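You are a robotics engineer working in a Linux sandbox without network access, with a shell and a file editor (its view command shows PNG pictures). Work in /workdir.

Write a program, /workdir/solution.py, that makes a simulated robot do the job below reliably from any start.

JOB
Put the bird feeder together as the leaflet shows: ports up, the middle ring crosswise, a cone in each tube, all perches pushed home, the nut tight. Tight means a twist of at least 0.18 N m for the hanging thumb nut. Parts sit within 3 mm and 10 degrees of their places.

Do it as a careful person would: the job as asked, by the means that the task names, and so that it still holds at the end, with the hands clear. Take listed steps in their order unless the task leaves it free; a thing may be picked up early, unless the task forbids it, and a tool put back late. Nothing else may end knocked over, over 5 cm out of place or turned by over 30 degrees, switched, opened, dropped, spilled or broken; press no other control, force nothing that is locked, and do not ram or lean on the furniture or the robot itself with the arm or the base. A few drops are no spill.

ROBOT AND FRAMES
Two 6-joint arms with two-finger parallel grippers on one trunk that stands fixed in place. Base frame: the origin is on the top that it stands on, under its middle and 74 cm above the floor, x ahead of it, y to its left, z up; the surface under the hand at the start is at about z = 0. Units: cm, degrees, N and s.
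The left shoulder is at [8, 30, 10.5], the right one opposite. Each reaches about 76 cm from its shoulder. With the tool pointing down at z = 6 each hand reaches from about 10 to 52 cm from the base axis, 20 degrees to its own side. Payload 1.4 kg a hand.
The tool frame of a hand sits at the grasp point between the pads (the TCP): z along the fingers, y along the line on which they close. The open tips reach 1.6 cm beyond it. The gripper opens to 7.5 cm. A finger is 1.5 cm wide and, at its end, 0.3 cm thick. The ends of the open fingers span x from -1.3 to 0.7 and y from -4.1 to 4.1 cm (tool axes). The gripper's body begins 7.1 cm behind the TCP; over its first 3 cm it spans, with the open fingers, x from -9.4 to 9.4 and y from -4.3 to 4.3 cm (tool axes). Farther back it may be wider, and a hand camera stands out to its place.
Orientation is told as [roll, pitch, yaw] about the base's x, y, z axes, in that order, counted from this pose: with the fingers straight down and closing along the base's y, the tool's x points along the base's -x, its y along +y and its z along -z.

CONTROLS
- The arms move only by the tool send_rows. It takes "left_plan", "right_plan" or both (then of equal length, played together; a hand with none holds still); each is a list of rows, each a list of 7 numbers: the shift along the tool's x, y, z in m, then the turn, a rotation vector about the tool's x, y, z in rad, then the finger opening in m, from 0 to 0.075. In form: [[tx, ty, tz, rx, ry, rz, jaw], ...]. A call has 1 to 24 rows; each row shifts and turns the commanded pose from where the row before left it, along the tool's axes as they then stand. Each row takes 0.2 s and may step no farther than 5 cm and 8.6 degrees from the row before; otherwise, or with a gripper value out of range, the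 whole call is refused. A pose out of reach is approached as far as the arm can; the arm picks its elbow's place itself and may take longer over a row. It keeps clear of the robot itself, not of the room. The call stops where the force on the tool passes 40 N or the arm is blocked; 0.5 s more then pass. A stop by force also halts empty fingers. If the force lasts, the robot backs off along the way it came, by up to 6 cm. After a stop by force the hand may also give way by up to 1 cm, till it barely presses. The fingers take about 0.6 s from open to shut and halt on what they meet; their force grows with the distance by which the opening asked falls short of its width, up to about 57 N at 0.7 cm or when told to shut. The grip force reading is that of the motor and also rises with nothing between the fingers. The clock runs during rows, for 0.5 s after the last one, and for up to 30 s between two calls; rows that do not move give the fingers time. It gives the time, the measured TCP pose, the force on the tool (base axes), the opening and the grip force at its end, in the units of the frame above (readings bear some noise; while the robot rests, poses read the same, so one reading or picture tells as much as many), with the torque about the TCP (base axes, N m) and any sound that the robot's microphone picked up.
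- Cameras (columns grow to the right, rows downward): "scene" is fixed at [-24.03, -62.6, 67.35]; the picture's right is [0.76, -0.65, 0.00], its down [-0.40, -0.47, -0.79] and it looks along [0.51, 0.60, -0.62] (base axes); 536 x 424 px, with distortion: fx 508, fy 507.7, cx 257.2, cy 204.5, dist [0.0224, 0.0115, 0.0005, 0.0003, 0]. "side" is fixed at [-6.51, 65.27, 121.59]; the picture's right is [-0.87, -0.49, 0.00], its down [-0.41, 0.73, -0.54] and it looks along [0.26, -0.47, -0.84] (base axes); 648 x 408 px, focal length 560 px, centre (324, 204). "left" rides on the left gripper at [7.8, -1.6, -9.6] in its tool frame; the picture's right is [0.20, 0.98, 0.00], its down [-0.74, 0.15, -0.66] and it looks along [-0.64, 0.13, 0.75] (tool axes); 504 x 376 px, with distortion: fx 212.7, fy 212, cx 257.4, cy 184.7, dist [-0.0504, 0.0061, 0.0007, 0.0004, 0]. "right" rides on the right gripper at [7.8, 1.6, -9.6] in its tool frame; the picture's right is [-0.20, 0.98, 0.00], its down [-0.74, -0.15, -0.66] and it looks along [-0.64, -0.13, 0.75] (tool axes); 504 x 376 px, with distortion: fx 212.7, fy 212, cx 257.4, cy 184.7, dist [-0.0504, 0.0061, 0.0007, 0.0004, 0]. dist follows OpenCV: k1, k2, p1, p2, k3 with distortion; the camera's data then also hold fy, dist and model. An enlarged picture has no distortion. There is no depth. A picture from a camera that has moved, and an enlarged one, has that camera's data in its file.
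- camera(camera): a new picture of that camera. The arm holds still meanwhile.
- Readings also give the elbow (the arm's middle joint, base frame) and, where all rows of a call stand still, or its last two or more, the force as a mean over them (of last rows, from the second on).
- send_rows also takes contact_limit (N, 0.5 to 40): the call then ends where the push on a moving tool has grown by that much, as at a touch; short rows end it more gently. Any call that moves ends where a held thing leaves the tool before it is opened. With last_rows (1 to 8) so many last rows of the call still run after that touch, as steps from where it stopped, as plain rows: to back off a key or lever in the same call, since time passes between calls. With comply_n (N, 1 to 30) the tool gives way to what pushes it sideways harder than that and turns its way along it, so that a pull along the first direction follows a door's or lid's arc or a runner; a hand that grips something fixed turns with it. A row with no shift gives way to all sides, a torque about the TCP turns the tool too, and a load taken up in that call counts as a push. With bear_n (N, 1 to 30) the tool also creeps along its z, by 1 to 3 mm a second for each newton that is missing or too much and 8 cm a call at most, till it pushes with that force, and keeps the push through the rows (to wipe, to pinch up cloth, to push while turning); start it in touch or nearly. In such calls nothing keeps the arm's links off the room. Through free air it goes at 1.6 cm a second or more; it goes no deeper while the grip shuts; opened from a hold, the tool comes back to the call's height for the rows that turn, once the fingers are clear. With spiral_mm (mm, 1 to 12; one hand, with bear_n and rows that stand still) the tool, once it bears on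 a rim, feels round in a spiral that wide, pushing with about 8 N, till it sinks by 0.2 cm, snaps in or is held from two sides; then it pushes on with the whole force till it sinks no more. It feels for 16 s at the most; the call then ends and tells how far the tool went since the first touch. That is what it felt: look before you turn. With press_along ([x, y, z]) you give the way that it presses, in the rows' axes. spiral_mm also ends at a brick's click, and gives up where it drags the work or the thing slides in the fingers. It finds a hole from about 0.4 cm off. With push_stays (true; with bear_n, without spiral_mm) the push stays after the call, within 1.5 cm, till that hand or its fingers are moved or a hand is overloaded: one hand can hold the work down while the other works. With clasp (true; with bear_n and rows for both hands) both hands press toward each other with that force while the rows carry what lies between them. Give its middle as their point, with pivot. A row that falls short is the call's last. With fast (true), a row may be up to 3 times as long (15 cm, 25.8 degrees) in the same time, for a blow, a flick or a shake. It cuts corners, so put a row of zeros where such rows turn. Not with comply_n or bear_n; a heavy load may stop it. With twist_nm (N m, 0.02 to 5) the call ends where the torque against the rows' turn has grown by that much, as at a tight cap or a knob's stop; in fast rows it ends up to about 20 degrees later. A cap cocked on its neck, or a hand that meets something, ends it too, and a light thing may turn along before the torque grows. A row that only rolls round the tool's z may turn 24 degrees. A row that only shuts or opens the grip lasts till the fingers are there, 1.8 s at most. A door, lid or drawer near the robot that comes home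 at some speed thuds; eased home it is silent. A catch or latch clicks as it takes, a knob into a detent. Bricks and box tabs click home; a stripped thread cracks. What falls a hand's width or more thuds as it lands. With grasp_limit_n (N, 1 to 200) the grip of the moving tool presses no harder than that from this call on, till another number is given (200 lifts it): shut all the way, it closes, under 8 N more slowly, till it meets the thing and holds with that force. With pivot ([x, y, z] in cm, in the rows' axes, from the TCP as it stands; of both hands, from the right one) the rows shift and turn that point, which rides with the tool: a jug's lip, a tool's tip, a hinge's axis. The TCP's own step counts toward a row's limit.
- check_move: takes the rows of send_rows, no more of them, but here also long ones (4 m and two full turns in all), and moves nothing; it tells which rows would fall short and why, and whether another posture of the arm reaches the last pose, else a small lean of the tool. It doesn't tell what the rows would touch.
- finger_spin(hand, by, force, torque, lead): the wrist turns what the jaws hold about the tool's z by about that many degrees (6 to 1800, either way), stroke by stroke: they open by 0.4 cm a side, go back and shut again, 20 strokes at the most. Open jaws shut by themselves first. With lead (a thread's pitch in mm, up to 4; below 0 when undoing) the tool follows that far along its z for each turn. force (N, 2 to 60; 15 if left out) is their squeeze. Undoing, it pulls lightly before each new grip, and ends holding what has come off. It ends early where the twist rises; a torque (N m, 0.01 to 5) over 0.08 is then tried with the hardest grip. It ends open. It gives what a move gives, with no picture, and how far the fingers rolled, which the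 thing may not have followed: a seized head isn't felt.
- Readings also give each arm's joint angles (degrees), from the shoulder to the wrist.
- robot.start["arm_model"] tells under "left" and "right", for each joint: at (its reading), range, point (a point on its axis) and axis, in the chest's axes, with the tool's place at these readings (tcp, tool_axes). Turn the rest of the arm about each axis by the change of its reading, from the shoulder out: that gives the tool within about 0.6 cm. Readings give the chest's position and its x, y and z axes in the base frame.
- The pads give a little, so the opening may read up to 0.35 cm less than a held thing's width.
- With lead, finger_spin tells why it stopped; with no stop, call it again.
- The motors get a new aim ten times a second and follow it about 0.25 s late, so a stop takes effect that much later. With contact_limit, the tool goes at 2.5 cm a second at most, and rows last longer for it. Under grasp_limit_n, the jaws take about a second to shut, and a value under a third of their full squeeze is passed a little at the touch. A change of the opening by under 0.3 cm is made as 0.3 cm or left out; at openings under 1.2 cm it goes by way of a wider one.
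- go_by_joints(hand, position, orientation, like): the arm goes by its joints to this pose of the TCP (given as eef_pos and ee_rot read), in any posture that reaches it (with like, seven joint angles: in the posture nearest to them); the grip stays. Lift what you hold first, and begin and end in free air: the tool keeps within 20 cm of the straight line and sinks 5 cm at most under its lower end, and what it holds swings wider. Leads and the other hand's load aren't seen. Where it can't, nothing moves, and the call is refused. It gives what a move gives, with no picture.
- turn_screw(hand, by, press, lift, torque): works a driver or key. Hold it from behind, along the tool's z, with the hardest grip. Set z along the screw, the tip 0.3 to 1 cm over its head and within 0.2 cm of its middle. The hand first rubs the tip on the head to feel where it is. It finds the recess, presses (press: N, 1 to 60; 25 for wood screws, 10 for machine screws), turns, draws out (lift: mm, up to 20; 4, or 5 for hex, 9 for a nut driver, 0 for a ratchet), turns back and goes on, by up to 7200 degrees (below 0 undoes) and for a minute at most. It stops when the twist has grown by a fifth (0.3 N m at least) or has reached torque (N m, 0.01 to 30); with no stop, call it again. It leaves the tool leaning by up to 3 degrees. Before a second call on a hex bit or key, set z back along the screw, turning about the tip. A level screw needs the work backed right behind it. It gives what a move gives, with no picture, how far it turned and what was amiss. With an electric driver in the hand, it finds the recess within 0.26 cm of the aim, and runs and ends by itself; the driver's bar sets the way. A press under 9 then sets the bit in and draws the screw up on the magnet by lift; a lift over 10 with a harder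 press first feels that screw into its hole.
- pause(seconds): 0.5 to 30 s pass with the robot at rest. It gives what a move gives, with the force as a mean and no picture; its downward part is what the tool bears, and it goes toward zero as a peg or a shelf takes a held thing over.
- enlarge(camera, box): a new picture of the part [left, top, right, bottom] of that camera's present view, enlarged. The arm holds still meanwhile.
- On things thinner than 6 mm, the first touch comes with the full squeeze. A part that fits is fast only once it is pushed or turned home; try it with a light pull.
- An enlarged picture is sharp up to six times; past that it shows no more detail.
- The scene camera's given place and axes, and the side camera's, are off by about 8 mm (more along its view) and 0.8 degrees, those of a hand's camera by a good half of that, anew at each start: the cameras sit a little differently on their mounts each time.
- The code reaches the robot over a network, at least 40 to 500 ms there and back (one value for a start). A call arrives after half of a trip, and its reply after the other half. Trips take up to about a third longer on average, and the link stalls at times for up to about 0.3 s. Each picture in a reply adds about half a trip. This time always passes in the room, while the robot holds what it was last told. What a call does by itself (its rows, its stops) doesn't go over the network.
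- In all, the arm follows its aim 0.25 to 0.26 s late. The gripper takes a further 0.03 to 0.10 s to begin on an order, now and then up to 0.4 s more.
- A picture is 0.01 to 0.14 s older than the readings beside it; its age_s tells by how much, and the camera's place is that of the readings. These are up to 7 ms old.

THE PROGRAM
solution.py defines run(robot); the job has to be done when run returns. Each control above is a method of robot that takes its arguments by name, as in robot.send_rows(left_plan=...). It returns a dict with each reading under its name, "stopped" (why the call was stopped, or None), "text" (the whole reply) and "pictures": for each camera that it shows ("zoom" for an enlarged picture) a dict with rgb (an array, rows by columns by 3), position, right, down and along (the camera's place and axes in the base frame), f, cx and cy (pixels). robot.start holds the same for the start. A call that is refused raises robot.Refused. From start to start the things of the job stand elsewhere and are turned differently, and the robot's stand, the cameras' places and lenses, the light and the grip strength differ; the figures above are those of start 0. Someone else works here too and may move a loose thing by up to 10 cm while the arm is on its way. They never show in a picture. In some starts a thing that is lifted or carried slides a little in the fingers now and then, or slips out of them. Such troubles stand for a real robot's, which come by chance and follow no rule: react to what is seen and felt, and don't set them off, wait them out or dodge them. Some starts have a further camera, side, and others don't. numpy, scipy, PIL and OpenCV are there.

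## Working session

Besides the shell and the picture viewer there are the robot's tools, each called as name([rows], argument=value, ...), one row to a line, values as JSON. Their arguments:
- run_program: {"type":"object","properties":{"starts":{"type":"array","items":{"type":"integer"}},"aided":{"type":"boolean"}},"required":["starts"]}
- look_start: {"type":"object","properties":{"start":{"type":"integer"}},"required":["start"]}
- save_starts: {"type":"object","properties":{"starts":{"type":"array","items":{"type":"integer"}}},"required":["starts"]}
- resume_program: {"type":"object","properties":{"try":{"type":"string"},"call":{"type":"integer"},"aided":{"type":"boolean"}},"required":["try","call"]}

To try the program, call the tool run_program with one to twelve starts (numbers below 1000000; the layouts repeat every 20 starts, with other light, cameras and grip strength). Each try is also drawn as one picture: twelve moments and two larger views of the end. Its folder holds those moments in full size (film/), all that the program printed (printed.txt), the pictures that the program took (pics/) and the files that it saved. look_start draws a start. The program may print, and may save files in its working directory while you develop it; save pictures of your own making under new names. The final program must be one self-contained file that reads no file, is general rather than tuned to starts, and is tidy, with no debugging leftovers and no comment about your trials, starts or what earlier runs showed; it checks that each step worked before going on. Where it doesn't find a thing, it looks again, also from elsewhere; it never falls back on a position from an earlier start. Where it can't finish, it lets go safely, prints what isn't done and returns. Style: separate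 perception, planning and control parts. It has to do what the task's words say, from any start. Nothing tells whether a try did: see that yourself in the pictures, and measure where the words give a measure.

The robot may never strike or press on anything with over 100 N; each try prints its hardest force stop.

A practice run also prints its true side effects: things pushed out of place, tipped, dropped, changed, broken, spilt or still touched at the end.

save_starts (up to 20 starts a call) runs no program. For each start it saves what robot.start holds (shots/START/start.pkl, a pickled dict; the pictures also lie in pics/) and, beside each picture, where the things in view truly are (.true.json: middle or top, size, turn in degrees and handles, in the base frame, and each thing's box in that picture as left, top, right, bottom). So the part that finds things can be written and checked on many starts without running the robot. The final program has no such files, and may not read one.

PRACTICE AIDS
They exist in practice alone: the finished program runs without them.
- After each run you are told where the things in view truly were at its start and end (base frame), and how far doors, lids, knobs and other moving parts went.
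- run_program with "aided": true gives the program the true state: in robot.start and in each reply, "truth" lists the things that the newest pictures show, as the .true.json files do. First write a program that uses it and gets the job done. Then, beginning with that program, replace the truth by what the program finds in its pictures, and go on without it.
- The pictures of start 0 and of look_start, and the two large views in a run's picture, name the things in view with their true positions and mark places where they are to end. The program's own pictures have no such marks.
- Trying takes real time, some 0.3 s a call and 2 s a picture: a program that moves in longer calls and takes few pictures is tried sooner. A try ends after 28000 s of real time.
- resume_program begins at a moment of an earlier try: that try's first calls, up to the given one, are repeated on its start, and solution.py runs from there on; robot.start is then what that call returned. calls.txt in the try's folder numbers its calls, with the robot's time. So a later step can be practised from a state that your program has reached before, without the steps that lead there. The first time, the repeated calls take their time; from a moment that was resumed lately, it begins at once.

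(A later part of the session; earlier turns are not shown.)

run_program(starts=[40,41,44,46,47,48,49,50,51,53,54,55], aided=true)

```text
start 40: the program ran to its end; ended at 1548 s after 1402 calls; force stops 0; side effects: none; picture: runs/025_start40/film.png
truly, at the start (base frame, cm): bird feeder base middle [31.0, -3.0, 12.4], turned -90.0 degrees; port ring middle [44.1, 35.0, 1.9], turned -90.0 degrees; yellow seed cone middle [44.1, 17.4, 1.7], turned -90.0 degrees; clear seed tube middle [44.1, 24.8, 2.3], turned -90.0 degrees; wooden perch middle [30.4, -27.3, 2.0], turned -90.0 degrees; wooden perch middle [30.4, -39.7, 2.0], turned -90.0 degrees; port ring middle [34.1, 35.0, 1.9], turned -90.0 degrees; yellow seed cone middle [34.1, 17.4, 1.7], turned -90.0 degrees; clear seed tube middle [34.1, 24.8, 2.3], turned -90.0 degrees; wooden perch middle [25.4, -27.3, 2.0], turned -90.0 degrees; wooden perch middle [25.4, -39.7, 2.0], turned -90.0 degrees; port ring middle [24.1, 35.0, 1.9], turned -90.0 degrees; yellow seed cone middle [24.1, 17.4, 1.7], turned -90.0 degrees; clear seed tube middle [24.1, 24.8, 2.3], turned -90.0 degrees; wooden perch middle [20.4, -27.3, 2.0], turned -90.0 degrees; wooden perch middle [20.4, -39.7, 2.0], turned -90.0 degrees
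truly, at the end (base frame, cm): bird feeder base middle [30.7, -3.0, 12.4], turned -81.0 degrees; port ring middle [30.7, -3.0, 3.5], turned -169.0 degrees; yellow seed cone middle [30.7, -3.0, 5.7], turned -179.0 degrees; clear seed tube middle [44.1, 24.8, 2.3], turned -90.0 degrees; wooden perch middle [30.2, -27.2, 2.0], turned -89.0 degrees; wooden perch middle [48.0, 4.3, 0.9], turned -21.0 degrees; port ring middle [42.4, 6.5, 1.5], turned -21.0 degrees; yellow seed cone middle [34.1, 17.4, 1.7], turned -90.0 degrees; clear seed tube middle [34.1, 24.8, 2.3], turned -90.0 degrees; wooden perch middle [25.2, -27.3, 2.0], turned -89.0 degrees; wooden perch middle [36.6, -1.9, 2.9], turned 11.0 degrees; port ring middle [25.1, 33.9, 1.9], turned 47.0 degrees; yellow seed cone middle [24.1, 17.4, 1.7], turned -90.0 degrees; clear seed tube middle [30.7, -3.0, 6.6], turned -165.0 degrees; wooden perch middle [20.2, -27.3, 2.0], turned -89.0 degrees; wooden perch middle [20.2, -39.6, 2.0], turned -90.0 degrees
== call 1386 trouble t=1530 real 2813
!! 1222 the tube and the rod aren't to be seen together
!! 1270 the tube and the rod aren't to be seen together
!! 1386 the tube and the rod aren't to be seen together
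!! GAVE UP the tube and the rod aren't to be seen together
 seen together
== call 1386 trouble t=1530 real 2813
!! GAVE UP the tube and the rod aren't to be seen together
END step 4
real 2832 cpu 473 calls 1402 pics 581

start 41: the program ran to its end; ended at 3506 s after 2535 calls; force stops 0; side effects: bf ring2 is still touched; picture: runs/025_start41/film.png
truly, at the start (base frame, cm): bird feeder base middle [31.0, -8.0, 12.4], turned -90.0 degrees; port ring middle [43.2, 30.2, 1.9], turned -92.0 degrees; yellow seed cone middle [42.7, 12.6, 1.7], turned -92.0 degrees; clear seed tube middle [42.9, 20.0, 2.3], turned -92.0 degrees; wooden perch middle [32.8, -36.6, 2.0], turned -96.0 degrees; wooden perch middle [31.5, -48.9, 2.0], turned -96.0 degrees; port ring middle [33.2, 30.5, 1.9], turned -92.0 degrees; yellow seed cone middle [32.7, 12.9, 1.7], turned -92.0 degrees; clear seed tube middle [32.9, 20.3, 2.3], turned -92.0 degrees; wooden perch middle [27.8, -36.1, 2.0], turned -96.0 degrees; wooden perch middle [26.5, -48.4, 2.0], turned -96.0 degrees; port ring middle [23.2, 30.8, 1.9], turned -92.0 degrees; yellow seed cone middle [22.7, 13.2, 1.7], turned -92.0 degrees; clear seed tube middle [22.9, 20.6, 2.3], turned -92.0 degrees; wooden perch middle [22.8, -35.6, 2.0], turned -96.0 degrees; wooden perch middle [21.6, -47.9, 2.0], turned -96.0 degrees
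truly, at the end (base frame, cm): bird feeder base middle [30.9, -8.9, 12.4], turned -91.0 degrees; port ring middle [46.3, 19.7, 3.3], turned -48.0 degrees; yellow seed cone middle [42.8, 12.6, 1.7], turned -91.0 degrees; clear seed tube middle [30.9, -8.8, 6.5], turned 153.0 degrees; wooden perch middle [32.2, 31.0, 12.2], turned -16.0 degrees; wooden perch middle [33.2, -50.0, 0.8], turned -100.0 degrees; port ring middle [30.9, -8.8, 3.5], turned 178.0 degrees; yellow seed cone middle [32.7, 12.9, 1.7], turned -92.0 degrees; clear seed tube middle [32.9, 20.3, 2.3], turned -92.0 degrees; wooden perch middle [41.6, 15.0, 0.8], turned -108.0 degrees; wooden perch middle [36.9, -9.1, 3.0], turned -3.0 degrees; port ring middle [38.1, 29.3, 12.8], turned -15.0 degrees; yellow seed cone middle [31.0, -8.9, 5.7], turned -124.0 degrees; clear seed tube middle [22.9, 20.6, 2.3], turned -92.0 degrees; wooden perch middle [22.9, -35.6, 2.0], turned -97.0 degrees; wooden perch middle [44.2, 27.5, 12.4], turned -20.0 degrees
== call 2520 trouble t=3475 real 5253
!! 2025 the left arm was stopped: stopped in row 4 (left hand): the held thing left the tool; the commanded po
!! 2346 a perch and its ring aren't to be seen together
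!! 2520 a perch didn't find its socket
!! GAVE UP a perch didn't find its socket
 thud | stopped in row 6 (right hand): the held thing left the tool; the commanded pose is now the measured one
END step 5
real 5315 cpu 769 calls 2535 pics 994

start 44: the program ran to its end; ended at 4175 s after 3785 calls; force stops 0; side effects: bf perch0 is still touched; picture: runs/025_start44/film.png
truly, at the start (base frame, cm): bird feeder base middle [26.0, -3.0, 12.4], turned -90.0 degrees; port ring middle [38.5, 36.2, 1.9], turned -91.0 degrees; yellow seed cone middle [38.3, 18.6, 1.7], turned -91.0 degrees; clear seed tube middle [38.4, 26.0, 2.3], turned -91.0 degrees; wooden perch middle [26.6, -27.3, 2.0], turned -90.0 degrees; wooden perch middle [26.6, -39.7, 2.0], turned -90.0 degrees; port ring middle [28.5, 36.4, 1.9], turned -91.0 degrees; yellow seed cone middle [28.3, 18.8, 1.7], turned -91.0 degrees; clear seed tube middle [28.4, 26.2, 2.3], turned -91.0 degrees; wooden perch middle [21.6, -27.3, 2.0], turned -90.0 degrees; wooden perch middle [21.6, -39.7, 2.0], turned -90.0 degrees; port ring middle [18.5, 36.5, 1.9], turned -91.0 degrees; yellow seed cone middle [18.3, 18.9, 1.7], turned -91.0 degrees; clear seed tube middle [18.4, 26.3, 2.3], turned -91.0 degrees; wooden perch middle [16.6, -27.3, 2.0], turned -90.0 degrees; wooden perch middle [16.6, -39.7, 2.0], turned -90.0 degrees
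truly, at the end (base frame, cm): bird feeder base middle [25.9, -3.0, 12.4], turned -89.0 degrees; port ring middle [41.1, 7.4, 1.5], turned -36.0 degrees; yellow seed cone middle [25.9, -2.9, 5.7], turned 170.0 degrees; clear seed tube middle [25.8, -3.0, 6.3], turned 144.0 degrees; wooden perch middle [40.2, -29.4, 14.5], turned -173.0 degrees; wooden perch middle [19.8, -2.9, 2.9], turned 179.0 degrees; port ring middle [25.9, -3.0, 3.5], turned 179.0 degrees; yellow seed cone middle [25.9, -3.0, 12.0], turned -178.0 degrees; clear seed tube middle [25.8, -3.0, 12.1], turned -92.0 degrees; wooden perch middle [36.1, 10.9, 0.9], turned -36.0 degrees; wooden perch middle [31.9, -3.0, 2.9], turned 0.0 degrees; port ring middle [25.8, -3.0, 9.1], turned -89.0 degrees; yellow seed cone middle [18.3, 18.9, 1.7], turned -91.0 degrees; clear seed tube middle [18.4, 26.3, 2.3], turned -91.0 degrees; wooden perch middle [16.5, -27.3, 2.0], turned -90.0 degrees; wooden perch middle [46.0, 3.9, 1.0], turned -33.0 degrees
== call 3766 trouble t=4144 real 5909
!! 2905 no ring to be found
!! 3316 no ring to be found
!! 3766 a perch didn't find its socket
!! GAVE UP a perch didn't find its socket
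 far as the arm can: row 6 (row 6: joint 4 at its end (1 is at the shoulder); short by 0.6 cm and 2.0 degrees)
END step 8
real 5969 cpu 955 calls 3785 pics 1464

start 46: the program ran to its end; ended at 1552 s after 1378 calls; force stops 0; side effects: none; picture: runs/025_start46/film.png
truly, at the start (base frame, cm): bird feeder base middle [26.0, -3.0, 12.4], turned -90.0 degrees; port ring middle [39.1, 34.7, 1.9], turned -90.0 degrees; yellow seed cone middle [39.0, 17.1, 1.7], turned -90.0 degrees; clear seed tube middle [39.1, 24.5, 2.3], turned -90.0 degrees; wooden perch middle [26.6, -27.3, 2.0], turned -90.0 degrees; wooden perch middle [26.6, -39.7, 2.0], turned -90.0 degrees; port ring middle [29.1, 34.7, 1.9], turned -90.0 degrees; yellow seed cone middle [29.0, 17.1, 1.7], turned -90.0 degrees; clear seed tube middle [29.1, 24.5, 2.3], turned -90.0 degrees; wooden perch middle [21.6, -27.3, 2.0], turned -90.0 degrees; wooden perch middle [21.6, -39.7, 2.0], turned -90.0 degrees; port ring middle [19.1, 34.7, 1.9], turned -90.0 degrees; yellow seed cone middle [19.0, 17.1, 1.7], turned -90.0 degrees; clear seed tube middle [19.1, 24.5, 2.3], turned -90.0 degrees; wooden perch middle [16.6, -27.3, 2.0], turned -90.0 degrees; wooden perch middle [16.6, -39.7, 2.0], turned -90.0 degrees
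truly, at the end (base frame, cm): bird feeder base middle [26.1, -2.6, 12.4], turned -90.0 degrees; port ring middle [26.2, -2.7, 9.1], turned -90.0 degrees; yellow seed cone middle [26.1, -2.6, 5.7], turned -141.0 degrees; clear seed tube middle [26.1, -2.6, 6.3], turned -81.0 degrees; wooden perch middle [26.2, 3.4, 8.5], turned -90.0 degrees; wooden perch middle [20.1, -2.5, 3.0], turned 179.0 degrees; port ring middle [26.1, -2.6, 3.5], turned 180.0 degrees; yellow seed cone middle [29.0, 17.1, 1.7], turned -90.0 degrees; clear seed tube middle [26.2, -2.7, 12.2], turned -179.0 degrees; wooden perch middle [21.5, -27.3, 2.0], turned -90.0 degrees; wooden perch middle [32.2, -2.6, 2.9], turned 0.0 degrees; port ring middle [19.1, 34.7, 1.9], turned -90.0 degrees; yellow seed cone middle [26.1, -2.7, 11.3], turned -151.0 degrees; clear seed tube middle [19.1, 24.5, 2.3], turned -90.0 degrees; wooden perch middle [16.5, -27.3, 2.0], turned -90.0 degrees; wooden perch middle [26.1, -8.7, 8.5], turned -90.0 degrees
== call 1360 trouble t=1535 real 2995
!! 1253 the tube and the rod aren't to be seen together
!! 1312 the tube and the rod aren't to be seen together
!! 1360 the tube and the rod aren't to be seen together
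!! GAVE UP the tube and the rod aren't to be seen together
 seen together
== call 1360 trouble t=1535 real 2995
!! GAVE UP the tube and the rod aren't to be seen together
END step 7
real 3017 cpu 459 calls 1378 pics 572

start 47: the program ran to its end; ended at 282 s after 201 calls; force stops 0; side effects: bf perch1 is still touched; bf ring2 is still touched; picture: runs/025_start47/film.png
truly, at the start (base frame, cm): bird feeder base middle [31.0, -3.0, 12.4], turned -90.0 degrees; port ring middle [44.5, 34.7, 1.9], turned -90.0 degrees; yellow seed cone middle [44.5, 17.1, 1.7], turned -90.0 degrees; clear seed tube middle [44.5, 24.5, 2.3], turned -90.0 degrees; wooden perch middle [31.6, -27.3, 2.0], turned -90.0 degrees; wooden perch middle [31.6, -39.7, 2.0], turned -90.0 degrees; port ring middle [34.5, 34.7, 1.9], turned -90.0 degrees; yellow seed cone middle [34.5, 17.1, 1.7], turned -90.0 degrees; clear seed tube middle [34.5, 24.5, 2.3], turned -90.0 degrees; wooden perch middle [26.6, -27.3, 2.0], turned -90.0 degrees; wooden perch middle [26.6, -39.7, 2.0], turned -90.0 degrees; port ring middle [24.5, 34.7, 1.9], turned -90.0 degrees; yellow seed cone middle [24.5, 17.1, 1.7], turned -90.0 degrees; clear seed tube middle [24.5, 24.5, 2.3], turned -90.0 degrees; wooden perch middle [21.6, -27.3, 2.0], turned -90.0 degrees; wooden perch middle [21.6, -39.7, 2.0], turned -90.0 degrees
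truly, at the end (base frame, cm): bird feeder base middle [31.0, -3.0, 12.4], turned -90.0 degrees; port ring middle [44.5, 34.7, 1.9], turned -90.0 degrees; yellow seed cone middle [44.5, 17.1, 1.7], turned -90.0 degrees; clear seed tube middle [44.5, 24.5, 2.3], turned -90.0 degrees; wooden perch middle [31.6, -27.3, 2.0], turned -90.0 degrees; wooden perch middle [42.1, -29.3, 12.0], turned -1.0 degrees; port ring middle [34.5, 34.7, 1.9], turned -90.0 degrees; yellow seed cone middle [34.5, 17.1, 1.7], turned -90.0 degrees; clear seed tube middle [34.5, 24.5, 2.3], turned -90.0 degrees; wooden perch middle [26.6, -27.3, 2.0], turned -90.0 degrees; wooden perch middle [26.6, -39.7, 2.0], turned -90.0 degrees; port ring middle [43.1, 4.0, 10.1], turned -66.0 degrees; yellow seed cone middle [24.5, 17.1, 1.7], turned -90.0 degrees; clear seed tube middle [24.5, 24.5, 2.3], turned -90.0 degrees; wooden perch middle [21.6, -27.3, 2.0], turned -90.0 degrees; wooden perch middle [21.6, -39.7, 2.0], turned -90.0 degrees
== call 197 trouble t=250 real 671
!! 195 the base has been moved
!! 196 the base has been moved
!! 197 the base has been moved
!! GAVE UP the base has been moved
 rouble t=250 real 671
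!! GAVE UP the base has been moved
   climb spare_place [2.74 2.78 2.62 2.63] [41.  5.  3.]
END step 2
real 703 cpu 101 calls 201 pics 88

start 48: the program ran to its end; ended at 1543 s after 1421 calls; force stops 0; side effects: none; picture: runs/025_start48/film.png
truly, at the start (base frame, cm): bird feeder base middle [26.0, -3.0, 12.4], turned -90.0 degrees; port ring middle [39.5, 34.7, 1.9], turned -90.0 degrees; yellow seed cone middle [39.5, 17.1, 1.7], turned -90.0 degrees; clear seed tube middle [39.5, 24.5, 2.3], turned -90.0 degrees; wooden perch middle [27.9, -31.7, 2.0], turned -94.0 degrees; wooden perch middle [27.0, -44.0, 2.0], turned -94.0 degrees; port ring middle [29.5, 34.7, 1.9], turned -90.0 degrees; yellow seed cone middle [29.5, 17.1, 1.7], turned -90.0 degrees; clear seed tube middle [29.5, 24.5, 2.3], turned -90.0 degrees; wooden perch middle [22.9, -31.3, 2.0], turned -94.0 degrees; wooden perch middle [22.0, -43.7, 2.0], turned -94.0 degrees; port ring middle [19.5, 34.7, 1.9], turned -90.0 degrees; yellow seed cone middle [19.5, 17.1, 1.7], turned -90.0 degrees; clear seed tube middle [19.5, 24.5, 2.3], turned -90.0 degrees; wooden perch middle [17.9, -30.9, 2.0], turned -94.0 degrees; wooden perch middle [17.0, -43.3, 2.0], turned -94.0 degrees
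truly, at the end (base frame, cm): bird feeder base middle [25.7, -3.6, 12.4], turned -91.0 degrees; port ring middle [25.6, -3.6, 3.5], turned 176.0 degrees; yellow seed cone middle [25.7, -3.6, 5.7], turned -135.0 degrees; clear seed tube middle [25.7, -3.6, 6.3], turned 138.0 degrees; wooden perch middle [25.8, 2.5, 8.6], turned -91.0 degrees; wooden perch middle [19.6, -3.2, 2.9], turned 177.0 degrees; port ring middle [25.7, -3.5, 9.1], turned -91.0 degrees; yellow seed cone middle [25.7, -3.5, 11.3], turned 166.0 degrees; clear seed tube middle [29.5, 24.5, 2.3], turned -90.0 degrees; wooden perch middle [22.9, -31.3, 2.0], turned -94.0 degrees; wooden perch middle [31.7, -4.0, 2.9], turned -4.0 degrees; port ring middle [19.5, 34.7, 1.9], turned -90.0 degrees; yellow seed cone middle [19.5, 17.1, 1.7], turned -90.0 degrees; clear seed tube middle [25.7, -3.6, 12.2], turned -157.0 degrees; wooden perch middle [17.9, -31.0, 2.0], turned -94.0 degrees; wooden perch middle [25.7, -9.6, 8.5], turned -90.0 degrees
== call 1402 trouble t=1525 real 3060
!! 1277 the tube and the rod aren't to be seen together
!! 1339 the tube and the rod aren't to be seen together
!! 1402 the tube and the rod aren't to be seen together
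!! GAVE UP the tube and the rod aren't to be seen together
 seen together
== call 1402 trouble t=1525 real 3060
!! GAVE UP the tube and the rod aren't to be seen together
END step 7
real 3083 cpu 457 calls 1421 pics 570

start 49: the program ran to its end; ended at 2396 s after 1795 calls; force stops 1, the hardest at 61 N; side effects: bf washer is still touched; picture: runs/025_start49/film.png
truly, at the start (base frame, cm): bird feeder base middle [31.0, -8.0, 12.4], turned -90.0 degrees; port ring middle [42.0, 31.2, 1.9], turned -90.0 degrees; yellow seed cone middle [42.2, 13.6, 1.7], turned -90.0 degrees; clear seed tube middle [42.1, 21.0, 2.3], turned -90.0 degrees; wooden perch middle [31.0, -34.6, 2.0], turned -95.0 degrees; wooden perch middle [30.0, -47.0, 2.0], turned -95.0 degrees; port ring middle [32.0, 31.1, 1.9], turned -90.0 degrees; yellow seed cone middle [32.2, 13.5, 1.7], turned -90.0 degrees; clear seed tube middle [32.1, 20.9, 2.3], turned -90.0 degrees; wooden perch middle [26.1, -34.2, 2.0], turned -95.0 degrees; wooden perch middle [25.0, -46.6, 2.0], turned -95.0 degrees; port ring middle [22.0, 31.0, 1.9], turned -90.0 degrees; yellow seed cone middle [22.2, 13.4, 1.7], turned -90.0 degrees; clear seed tube middle [22.1, 20.8, 2.3], turned -90.0 degrees; wooden perch middle [21.1, -33.8, 2.0], turned -95.0 degrees; wooden perch middle [20.1, -46.2, 2.0], turned -95.0 degrees
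truly, at the end (base frame, cm): bird feeder base middle [28.5, -10.4, 12.4], turned -90.0 degrees; port ring middle [28.6, -10.4, 14.7], turned -180.0 degrees; yellow seed cone middle [28.5, -10.4, 5.7], turned 164.0 degrees; clear seed tube middle [28.6, -10.4, 11.9], turned -110.0 degrees; wooden perch middle [28.6, -16.5, 8.6], turned 90.0 degrees; wooden perch middle [28.3, -4.0, 8.7], turned 93.0 degrees; port ring middle [28.5, -10.4, 9.1], turned 91.0 degrees; yellow seed cone middle [28.5, -10.4, 11.3], turned -171.0 degrees; clear seed tube middle [28.6, -10.4, 17.5], turned -88.0 degrees; wooden perch middle [22.5, -10.4, 14.1], turned -180.0 degrees; wooden perch middle [34.6, -10.5, 3.0], turned -2.0 degrees; port ring middle [28.5, -10.4, 3.5], turned 179.0 degrees; yellow seed cone middle [28.5, -10.4, 16.9], turned -166.0 degrees; clear seed tube middle [28.5, -10.4, 6.3], turned -156.0 degrees; wooden perch middle [34.6, -10.4, 14.1], turned 0.0 degrees; wooden perch middle [22.5, -10.4, 2.9], turned 180.0 degrees
== call 1784 trouble t=2374 real 4230
!! 1782 the right arm was stopped: stopped in row 5 (right hand): the force on the tool passed its limit at 61
!! 1783 no room to set the washer down
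!! 1784 no room to set the washer down
!! GAVE UP no room to set the washer down
 =2374 real 4230
!! GAVE UP no room to set the washer down
   climb spare_place [0. 0. 0. 0.] [ 45.   5. 237.]
END step 12
real 4258 cpu 600 calls 1795 pics 718

start 50: the program ran to its end; ended at 1548 s after 1359 calls; force stops 0; side effects: none; picture: runs/025_start50/film.png
truly, at the start (base frame, cm): bird feeder base middle [26.0, -3.0, 12.4], turned -90.0 degrees; port ring middle [39.5, 34.7, 1.9], turned -90.0 degrees; yellow seed cone middle [39.5, 17.1, 1.7], turned -90.0 degrees; clear seed tube middle [39.5, 24.5, 2.3], turned -90.0 degrees; wooden perch middle [26.6, -27.3, 2.0], turned -90.0 degrees; wooden perch middle [26.6, -39.7, 2.0], turned -90.0 degrees; port ring middle [29.5, 34.7, 1.9], turned -90.0 degrees; yellow seed cone middle [29.5, 17.1, 1.7], turned -90.0 degrees; clear seed tube middle [29.5, 24.5, 2.3], turned -90.0 degrees; wooden perch middle [21.6, -27.3, 2.0], turned -90.0 degrees; wooden perch middle [21.6, -39.7, 2.0], turned -90.0 degrees; port ring middle [19.5, 34.7, 1.9], turned -90.0 degrees; yellow seed cone middle [19.5, 17.1, 1.7], turned -90.0 degrees; clear seed tube middle [19.5, 24.5, 2.3], turned -90.0 degrees; wooden perch middle [16.6, -27.3, 2.0], turned -90.0 degrees; wooden perch middle [16.6, -39.7, 2.0], turned -90.0 degrees
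truly, at the end (base frame, cm): bird feeder base middle [26.3, -3.7, 12.4], turned -91.0 degrees; port ring middle [42.3, 34.6, 1.9], turned -89.0 degrees; yellow seed cone middle [26.3, -3.7, 11.3], turned 176.0 degrees; clear seed tube middle [26.3, -3.7, 6.3], turned 150.0 degrees; wooden perch middle [26.2, -9.8, 8.5], turned 89.0 degrees; wooden perch middle [20.2, -3.4, 2.9], turned 177.0 degrees; port ring middle [26.3, -3.7, 3.5], turned 177.0 degrees; yellow seed cone middle [29.5, 17.1, 1.7], turned -90.0 degrees; clear seed tube middle [26.2, -3.7, 12.2], turned -98.0 degrees; wooden perch middle [21.5, -27.3, 2.0], turned -90.0 degrees; wooden perch middle [32.3, -4.1, 2.9], turned -3.0 degrees; port ring middle [26.3, -3.7, 9.1], turned 89.0 degrees; yellow seed cone middle [26.3, -3.8, 5.7], turned -167.0 degrees; clear seed tube middle [19.5, 24.5, 2.3], turned -90.0 degrees; wooden perch middle [16.5, -27.3, 2.0], turned -90.0 degrees; wooden perch middle [26.3, 2.3, 8.6], turned 89.0 degrees
== call 1341 trouble t=1532 real 3018
!! 1219 the tube and the rod aren't to be seen together
!! 1287 the tube and the rod aren't to be seen together
!! 1341 the tube and the rod aren't to be seen together
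!! GAVE UP the tube and the rod aren't to be seen together
 seen together
== call 1341 trouble t=1532 real 3018
!! GAVE UP the tube and the rod aren't to be seen together
END step 7
real 3036 cpu 460 calls 1359 pics 574

start 51: the program ran to its end; ended at 1066 s after 922 calls; force stops 0; side effects: none; picture: runs/025_start51/film.png
truly, at the start (base frame, cm): bird feeder base middle [31.0, -8.0, 12.4], turned -90.0 degrees; port ring middle [44.1, 30.6, 1.9], turned -90.0 degrees; yellow seed cone middle [44.0, 13.0, 1.7], turned -90.0 degrees; clear seed tube middle [44.1, 20.4, 2.3], turned -90.0 degrees; wooden perch middle [29.4, -36.2, 2.0], turned -83.0 degrees; wooden perch middle [30.9, -48.5, 2.0], turned -83.0 degrees; port ring middle [34.1, 30.7, 1.9], turned -90.0 degrees; yellow seed cone middle [34.0, 13.1, 1.7], turned -90.0 degrees; clear seed tube middle [34.1, 20.5, 2.3], turned -90.0 degrees; wooden perch middle [24.4, -36.8, 2.0], turned -83.0 degrees; wooden perch middle [26.0, -49.1, 2.0], turned -83.0 degrees; port ring middle [24.1, 30.7, 1.9], turned -90.0 degrees; yellow seed cone middle [24.0, 13.1, 1.7], turned -90.0 degrees; clear seed tube middle [24.1, 20.5, 2.3], turned -90.0 degrees; wooden perch middle [19.4, -37.4, 2.0], turned -83.0 degrees; wooden perch middle [21.0, -49.7, 2.0], turned -83.0 degrees
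truly, at the end (base frame, cm): bird feeder base middle [30.7, -7.9, 12.4], turned -90.0 degrees; port ring middle [44.1, 30.6, 1.9], turned -90.0 degrees; yellow seed cone middle [30.8, -7.9, 5.7], turned 164.0 degrees; clear seed tube middle [44.1, 20.4, 2.3], turned -90.0 degrees; wooden perch middle [29.2, -36.2, 2.0], turned -83.0 degrees; wooden perch middle [30.7, -48.5, 2.0], turned -83.0 degrees; port ring middle [34.1, 30.7, 1.9], turned -90.0 degrees; yellow seed cone middle [34.0, 13.1, 1.7], turned -90.0 degrees; clear seed tube middle [34.1, 20.5, 2.3], turned -90.0 degrees; wooden perch middle [24.3, -36.8, 2.0], turned -83.0 degrees; wooden perch middle [24.4, -7.9, 2.7], turned -179.0 degrees; port ring middle [30.8, -7.9, 3.5], turned 0.0 degrees; yellow seed cone middle [24.0, 13.1, 1.7], turned -90.0 degrees; clear seed tube middle [30.7, -8.0, 6.6], turned -155.0 degrees; wooden perch middle [19.3, -37.4, 2.0], turned -83.0 degrees; wooden perch middle [36.8, -7.9, 3.0], turned -1.0 degrees
== call 906 trouble t=1042 real 2136
!! 733 the tube and the rod aren't to be seen together
!! 793 the tube and the rod aren't to be seen together
!! 906 the tube and the rod aren't to be seen together
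!! GAVE UP the tube and the rod aren't to be seen together
 e seen together
== call 906 trouble t=1042 real 2136
!! GAVE UP the tube and the rod aren't to be seen together
END step 4
real 2173 cpu 320 calls 922 pics 384

start 53: the program ran to its end; ended at 2370 s after 1588 calls; force stops 1, the hardest at 43 N; side effects: none; picture: runs/025_start53/film.png
truly, at the start (base frame, cm): bird feeder base middle [31.0, 22.0, 12.4], turned -90.0 degrees; port ring middle [42.7, 59.7, 1.9], turned -91.0 degrees; yellow seed cone middle [42.6, 42.1, 1.7], turned -91.0 degrees; clear seed tube middle [42.6, 49.5, 2.3], turned -91.0 degrees; wooden perch middle [31.0, -4.8, 2.0], turned -93.0 degrees; wooden perch middle [30.4, -17.2, 2.0], turned -93.0 degrees; port ring middle [32.7, 59.8, 1.9], turned -91.0 degrees; yellow seed cone middle [32.6, 42.2, 1.7], turned -91.0 degrees; clear seed tube middle [32.6, 49.6, 2.3], turned -91.0 degrees; wooden perch middle [26.0, -4.6, 2.0], turned -93.0 degrees; wooden perch middle [25.4, -16.9, 2.0], turned -93.0 degrees; port ring middle [22.7, 59.9, 1.9], turned -91.0 degrees; yellow seed cone middle [22.6, 42.3, 1.7], turned -91.0 degrees; clear seed tube middle [22.6, 49.7, 2.3], turned -91.0 degrees; wooden perch middle [21.0, -4.3, 2.0], turned -93.0 degrees; wooden perch middle [20.4, -16.7, 2.0], turned -93.0 degrees
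truly, at the end (base frame, cm): bird feeder base middle [31.4, 21.9, 12.4], turned -90.0 degrees; port ring middle [42.7, 59.7, 1.9], turned -91.0 degrees; yellow seed cone middle [31.4, 21.9, 5.7], turned -161.0 degrees; clear seed tube middle [42.6, 49.5, 2.3], turned -91.0 degrees; wooden perch middle [32.1, 0.3, 2.0], turned -86.0 degrees; wooden perch middle [37.5, 21.9, 2.9], turned -180.0 degrees; port ring middle [47.4, 17.8, 1.5], turned -108.0 degrees; yellow seed cone middle [32.6, 42.2, 1.7], turned -91.0 degrees; clear seed tube middle [31.5, 21.9, 6.5], turned 152.0 degrees; wooden perch middle [27.1, 0.0, 2.0], turned -86.0 degrees; wooden perch middle [24.6, -17.4, 1.2], turned -95.0 degrees; port ring middle [31.4, 21.9, 3.5], turned -180.0 degrees; yellow seed cone middle [22.6, 42.3, 1.7], turned -91.0 degrees; clear seed tube middle [22.6, 49.7, 2.3], turned -91.0 degrees; wooden perch middle [45.4, 12.1, 1.1], turned 68.0 degrees; wooden perch middle [22.8, -12.9, 2.0], turned -86.0 degrees
== call 1561 trouble t=2316 real 3759
!! 1119 the left arm was stopped: stopped in row 4 (left hand): the held thing left the tool; the commanded po
!! 1293 the perch isn't where it was
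!! 1561 a perch didn't find its socket
!! GAVE UP a perch didn't find its socket
 .01 -0.03 -0.35 15.22 -3.1 ] 0.55/0.63 5.62
   held perch [ 0.04 -0.   -0.06  0.19 -0.13  0.09] 0.81/0.49 0.67
END step 5
real 3831 cpu 586 calls 1588 pics 630

start 54: the program ran to its end; ended at 1431 s after 1288 calls; force stops 0; side effects: none; picture: runs/025_start54/film.png
truly, at the start (base frame, cm): bird feeder base middle [26.0, -3.0, 12.4], turned -90.0 degrees; port ring middle [39.5, 34.7, 1.9], turned -90.0 degrees; yellow seed cone middle [39.5, 17.1, 1.7], turned -90.0 degrees; clear seed tube middle [39.5, 24.5, 2.3], turned -90.0 degrees; wooden perch middle [26.9, -30.6, 2.0], turned -90.0 degrees; wooden perch middle [26.9, -43.0, 2.0], turned -90.0 degrees; port ring middle [29.5, 34.7, 1.9], turned -90.0 degrees; yellow seed cone middle [29.5, 17.1, 1.7], turned -90.0 degrees; clear seed tube middle [29.5, 24.5, 2.3], turned -90.0 degrees; wooden perch middle [21.9, -30.6, 2.0], turned -90.0 degrees; wooden perch middle [21.9, -43.0, 2.0], turned -90.0 degrees; port ring middle [19.5, 34.7, 1.9], turned -90.0 degrees; yellow seed cone middle [19.5, 17.1, 1.7], turned -90.0 degrees; clear seed tube middle [19.5, 24.5, 2.3], turned -90.0 degrees; wooden perch middle [16.9, -30.6, 2.0], turned -90.0 degrees; wooden perch middle [16.9, -43.0, 2.0], turned -90.0 degrees
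truly, at the end (base frame, cm): bird feeder base middle [25.6, -4.5, 12.4], turned -88.0 degrees; port ring middle [25.5, -4.5, 3.5], turned -177.0 degrees; yellow seed cone middle [25.5, -4.5, 5.7], turned -135.0 degrees; clear seed tube middle [25.5, -4.5, 6.3], turned 160.0 degrees; wooden perch middle [25.5, 1.6, 8.5], turned 90.0 degrees; wooden perch middle [26.7, -43.0, 2.0], turned -90.0 degrees; port ring middle [25.5, -4.4, 9.1], turned 91.0 degrees; yellow seed cone middle [25.5, -4.4, 11.3], turned -176.0 degrees; clear seed tube middle [25.6, -4.4, 12.1], turned -74.0 degrees; wooden perch middle [25.6, -10.5, 8.5], turned -90.0 degrees; wooden perch middle [19.5, -4.7, 3.0], turned -178.0 degrees; port ring middle [18.3, 32.3, 1.9], turned -127.0 degrees; yellow seed cone middle [19.5, 17.1, 1.7], turned -90.0 degrees; clear seed tube middle [19.5, 24.5, 2.3], turned -90.0 degrees; wooden perch middle [16.7, -30.6, 2.0], turned -89.0 degrees; wooden perch middle [31.6, -4.3, 2.9], turned 2.0 degrees
== call 1271 trouble t=1416 real 2905
!! 1113 the tube and the rod aren't to be seen together
!! 1217 the tube and the rod aren't to be seen together
!! 1271 the tube and the rod aren't to be seen together
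!! GAVE UP the tube and the rod aren't to be seen together
 seen together
== call 1271 trouble t=1416 real 2905
!! GAVE UP the tube and the rod aren't to be seen together
END step 7
real 2923 cpu 426 calls 1288 pics 540

start 55: the program ran to its end; ended at 1090 s after 1038 calls; force stops 0; side effects: none; picture: runs/025_start55/film.png
truly, at the start (base frame, cm): bird feeder base middle [26.0, -3.0, 12.4], turned -90.0 degrees; port ring middle [39.5, 34.7, 1.9], turned -90.0 degrees; yellow seed cone middle [39.5, 17.1, 1.7], turned -90.0 degrees; clear seed tube middle [39.5, 24.5, 2.3], turned -90.0 degrees; wooden perch middle [26.6, -27.3, 2.0], turned -90.0 degrees; wooden perch middle [26.6, -39.7, 2.0], turned -90.0 degrees; port ring middle [29.5, 34.7, 1.9], turned -90.0 degrees; yellow seed cone middle [29.5, 17.1, 1.7], turned -90.0 degrees; clear seed tube middle [29.5, 24.5, 2.3], turned -90.0 degrees; wooden perch middle [21.6, -27.3, 2.0], turned -90.0 degrees; wooden perch middle [21.6, -39.7, 2.0], turned -90.0 degrees; port ring middle [19.5, 34.7, 1.9], turned -90.0 degrees; yellow seed cone middle [19.5, 17.1, 1.7], turned -90.0 degrees; clear seed tube middle [19.5, 24.5, 2.3], turned -90.0 degrees; wooden perch middle [16.6, -27.3, 2.0], turned -90.0 degrees; wooden perch middle [16.6, -39.7, 2.0], turned -90.0 degrees
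truly, at the end (base frame, cm): bird feeder base middle [26.1, -3.6, 12.4], turned -90.0 degrees; port ring middle [39.5, 34.7, 1.9], turned -90.0 degrees; yellow seed cone middle [26.1, -3.7, 5.7], turned -140.0 degrees; clear seed tube middle [26.0, -3.7, 6.6], turned -81.0 degrees; wooden perch middle [26.5, -27.3, 2.0], turned -90.0 degrees; wooden perch middle [20.1, -3.6, 2.9], turned 180.0 degrees; port ring middle [26.1, -3.6, 3.5], turned 179.0 degrees; yellow seed cone middle [29.5, 17.1, 1.7], turned -90.0 degrees; clear seed tube middle [29.5, 24.5, 2.3], turned -90.0 degrees; wooden perch middle [21.5, -27.3, 2.0], turned -90.0 degrees; wooden perch middle [32.3, -3.6, 2.9], turned 1.0 degrees; port ring middle [19.5, 34.7, 1.9], turned -90.0 degrees; yellow seed cone middle [19.5, 17.1, 1.7], turned -90.0 degrees; clear seed tube middle [19.5, 24.5, 2.3], turned -90.0 degrees; wooden perch middle [16.5, -27.3, 2.0], turned -90.0 degrees; wooden perch middle [16.5, -39.7, 2.0], turned -90.0 degrees
== call 1020 trouble t=1070 real 2243
!! 872 the tube isn't on its seat
!! 964 the tube and the rod aren't to be seen together
!! 1020 the tube and the rod aren't to be seen together
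!! GAVE UP the tube and the rod aren't to be seen together
 seen together
== call 1020 trouble t=1070 real 2243
!! GAVE UP the tube and the rod aren't to be seen together
END step 4
real 2270 cpu 329 calls 1038 pics 446
```

```bash
cd /workdir; for s in 40 41 44 47 49 53; do echo "#### $s"; grep -E "^!!|^== .*step" runs/025_start$s/dev.txt | sed -e 's/the commanded pose.*//' -e 's/stopped in row//' -e 's/ real.*//' -e 's/arm was stopped//' | cut -c1-110 | tr '\n' ';' ; echo; done
```

```text
#### 40
== call 154 step1 t=142;== call 188 step2 t=201;!! 210 the fingers missed the perch;!! 454 the fingers missed the perch;== call 778 step3 t=989;== call 831 step4 t=1047;!! 960 the tube isn't on its seat;!! 1073 the tube isn't on its seat;!! 1171 the tube and the rod aren't to be seen together;!! 1222 the tube and the rod aren't to be seen together;!! 1270 the tube and the rod aren't to be seen together;!! 1386 the tube and the rod aren't to be seen together;!! GAVE UP the tube and the rod aren't to be seen together;
#### 41
== call 151 step1 t=187;== call 183 step2 t=251;!! 276 the fingers missed the perch;!! 456 the fingers missed the perch;!! 641 the left :  5 (left hand): the held thing left the tool; ;== call 931 step3 t=1428;!! 963 the cone and the rod aren't to be seen together;== call 1060 step4 t=1591;!! 1076 the fingers missed the tube;!! 1312 the tube and the rod aren't to be seen together;!! 1392 the tube and the rod aren't to be seen together;!! 1506 the tube isn't on its seat;== call 1552 step5 t=2192;!! 1622 a perch and its ring aren't to be seen together;!! 1776 a perch didn't find its socket;!! 1841 the perch isn't where it was;!! 2025 the left :  4 (left hand): the held thing left the tool; ;!! 2346 a perch and its ring aren't to be seen together;!! 2520 a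 perch didn't find its socket;!! GAVE UP a perch didn't find its socket;
#### 44
== call 140 step1 t=136;== call 159 step2 t=184;== call 349 step3 t=458;== call 402 step4 t=511;== call 456 step5 t=565;!! 526 no room to bring a perch to its ring;!! 677 the right :  4 (right hand): the held thing left the tool; ;!! 853 the right : out of reach;== call 951 step6 t=1199;== call 1006 step7 t=1250;!! 1072 the tube and the rod aren't to be seen together;!! 1120 the tube and the rod aren't to be seen together;!! 1169 the tube and the rod aren't to be seen together;== call 1218 step8 t=1431;!! 1612 no ring to be found;!! 2029 no ring to be found;!! 2462 no ring to be found;!! 2905 no ring to be found;!! 3316 no ring to be found;!! 3766 a perch didn't find its socket;!! GAVE UP a perch didn't find its socket;
#### 47
== call 140 step1 t=145;== call 165 step2 t=203;!! 192 the base has been moved;!! 193 the base has been moved;!! 194 the base has been moved;!! 195 the base has been moved;!! 196 the base has been moved;!! 197 the base has been moved;!! GAVE UP the base has been moved;
#### 49
== call 151 step1 t=191;== call 176 step2 t=250;== call 368 step3 t=550;== call 422 step4 t=622;!! 525 the tube and the rod aren't to be seen together;== call 593 step5 t=826;== call 846 step6 t=1209;== call 897 step7 t=1268;!! 976 the tube and the rod aren't to be seen together;== call 1014 step8 t=1400;== call 1182 step9 t=1657;== call 1233 step10 t=1711;!! 1306 the tube and the rod aren't to be seen together;!! 1359 the tube and the rod aren't to be seen together;!! 1410 the tube and the rod aren't to be seen together;== call 1447 step11 t=1947;!! 1479 the roof and the rod aren't to be seen together;== call 1594 step12 t=2112;!! 1616 the washer doesn't sit in the fingers;!! 1696 the washer and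 the rod aren't to be seen together;!! 1773 the washer and the rod aren't to be seen together;!! 1782 the right :  5 (right hand): the force on the tool passed its limit at 61 N (the readings are from aft;!! 1783 no room to set the washer down;!! 1784 no room to set the washer down;!! GAVE UP no room to set the washer down;
#### 53
== call 159 step1 t=210;== call 191 step2 t=276;!! 261 the fingers missed the perch;== call 527 step3 t=861;== call 605 step4 t=961;!! 673 the tube and the rod aren't to be seen together;!! 730 the tube and the rod aren't to be seen together;== call 803 step5 t=1217;!! 890 a perch didn't find its socket;!! 902 the right :  5 (right hand): the force on the tool passed its limit at 43 N (the readings are from afte;!! 1049 a perch didn't find its socket;!! 1119 the left :  4 (left hand): the held thing left the tool; ;!! 1293 the perch isn't where it was;!! 1561 a perch didn't find its socket;!! GAVE UP a perch didn't find its socket;
```

```bash
cd /workdir; grep -v climb runs/025_start55/dev.txt | awk '/step4/{f=1} f' | head -48 | cut -c1-200
```

```text
== call 473 step4 t=571 real 1330
   ways 38 1.0 right 54
   handiest left 0.56 -60
   lying tube [ 0.06 -0.25  0.02  0.16  0.01 -2.17] 0.74/0.99
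   held tube [-0.05  0.01 -0.13  0.06 -0.79  0.11] 0.79/0.99 4.93
   stack [-0.27 -0.29  0.3   0.2   0.19 -0.12] 0.58
   held tube [ 0.01 -0.   -0.01  0.11  0.24  0.14] 0.76/0.99 4.93
   palm 1.6
      relate [-0.24 -0.12  0.12] 1.03 [0.54 0.75] [-0.    0.01 -0.02  0.47  0.2   0.11]
   rel [-0.31  0.05 25.91] [ 0.22 -0.64]
      relate [-0.48  0.    0.12] 0.97 [0.54 0.71] [ 0.   -0.01 -0.   -0.05 -0.08 -0.  ]
   rel [-0.14  0.04 25.24] [-0.4   0.02]
      relate [-0.12 -0.12  0.24] 1.0 [0.67 0.74] [-0.01  0.01  0.    0.01 -0.05 -0.02]
   rel [ 0.07  0.08 23.86] [-0.1   0.08]
      relate [0.   0.12 0.12] 0.99 [0.64 0.58] [-0.02  0.04 -0.   -0.14  0.15 -0.  ]
   rel [ 0.1  -0.08  5.48] [-0.06  0.29]
   stack [ 0.2  -0.24  0.24  0.16  0.01  1.11] 0.56
   stack [ 0.21  0.24 -0.07  0.03 -0.27 -0.26] 0.59
   stack [ 0.01 -0.04  0.07  0.04  0.12  0.06] 0.58
   seated [ 0.13 -0.02  0.32] [0.63 0.08] 0 [0.62 0.61]
   TRUE [(' base', [26.1, -3.2, 12.4], -90.0, 0), (' tube', [26.2, -3.3, 6.6], -85.0, 1), (' cone', [26.1, -3.2, 5.7], -148.0, 0)]
   stack [ 0.21  0.32  0.07  0.26 -0.18  0.07] 0.57
   held tube [-0.35  0.01  0.26  2.17  3.1   0.57] 0.60/0.98 4.84
      relate [-0.12 -0.12  0.  ] 0.64 [0.49 0.4 ] [-0.08 -0.15 -0.02  0.85 -0.38  0.36]
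   rel [-0.16 -0.15  5.43] [1.6  2.32]
      relate [-0.12 -0.24 -0.12] 0.74 [0.49 0.49] [0.02 0.01 0.01 0.28 0.08 0.4 ]
   rel [-0.1  -0.39  5.1 ] [0.55 0.55]
   stack [ 0.04  0.04  0.05  0.24 -0.17  2.12] 0.57
   stack [-0.01 -0.01  0.06  0.28 -0.28  0.27] 0.67
   stack [-0.22 -0.29  0.18  0.18  0.17  0.14] 0.51
   seated [ 0.09 -0.07  0.3 ] [0.24 1.84] 0 [0.54 0.63]
   TRUE [(' base', [26.2, -3.1, 12.4], -90.0, 0), (' tube', [26.3, -3.1, 6.6], -82.0, 2), (' cone', [26.2, -3.1, 5.7], -145.0, 0)]
   stack [ 0.08  0.06  0.05  0.26 -0.15  0.11] 0.57
   held tube [-0.15  0.01 -0.08 -3.39  4.16 -2.28] 0.53/0.98 4.81
      relate [ 0.12 -0.12  0.  ] 0.68 [0.47 0.37] [-0.13 -0.17 -0.03  0.59 -0.26  0.19]
   rel [-0.2  -0.34  5.61] [2.19 5.15]
      relate [-0.12 -0.24  0.  ] 0.61 [0.38 0.35] [ 0.13  0.14  0.02 -3.66  3.48  0.05]
   rel [-0.32 -0.26  5.44] [3.99 4.26]
   stack [ 0.18  0.08  0.01  0.13 -0.34 -1.22] 0.56
   stack [-0.1  -0.01  0.08  0.19 -0.44 -0.36] 0.64
   stack [-0.29 -0.3   0.16  0.3   0.33 -0.18] 0.52
   seated [ 0.02 -0.13  0.28] [1.89 1.8 ] -2 [0.54 0.65]
   TRUE [(' base', [26.3, -3.0, 12.4], -91.0, 0), (' tube', [26.4, -3.0, 6.6], -85.0, 2), (' cone', [26.3, -3.0, 5.7], -147.0, 0)]
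   stack [-0.01  0.04  0.05  0.21 -0.25 -0.06] 0.57
   held tube [-0.01  0.01 -0.21 -0.99  5.05 -0.73] 0.51/0.98 4.84
      relate [0.24 0.   0.  ] 0.62 [0.42 0.38] [-0.07 -0.1  -0.01  1.04 -0.53  0.01]
   rel [-0.2  -0.27  5.35] [4.26 5.01]
      relate [ 0.   -0.24 -0.12] 0.63 [0.4  0.43] [ 0.13  0.14  0.07 -4.66  3.48 -0.05]
```

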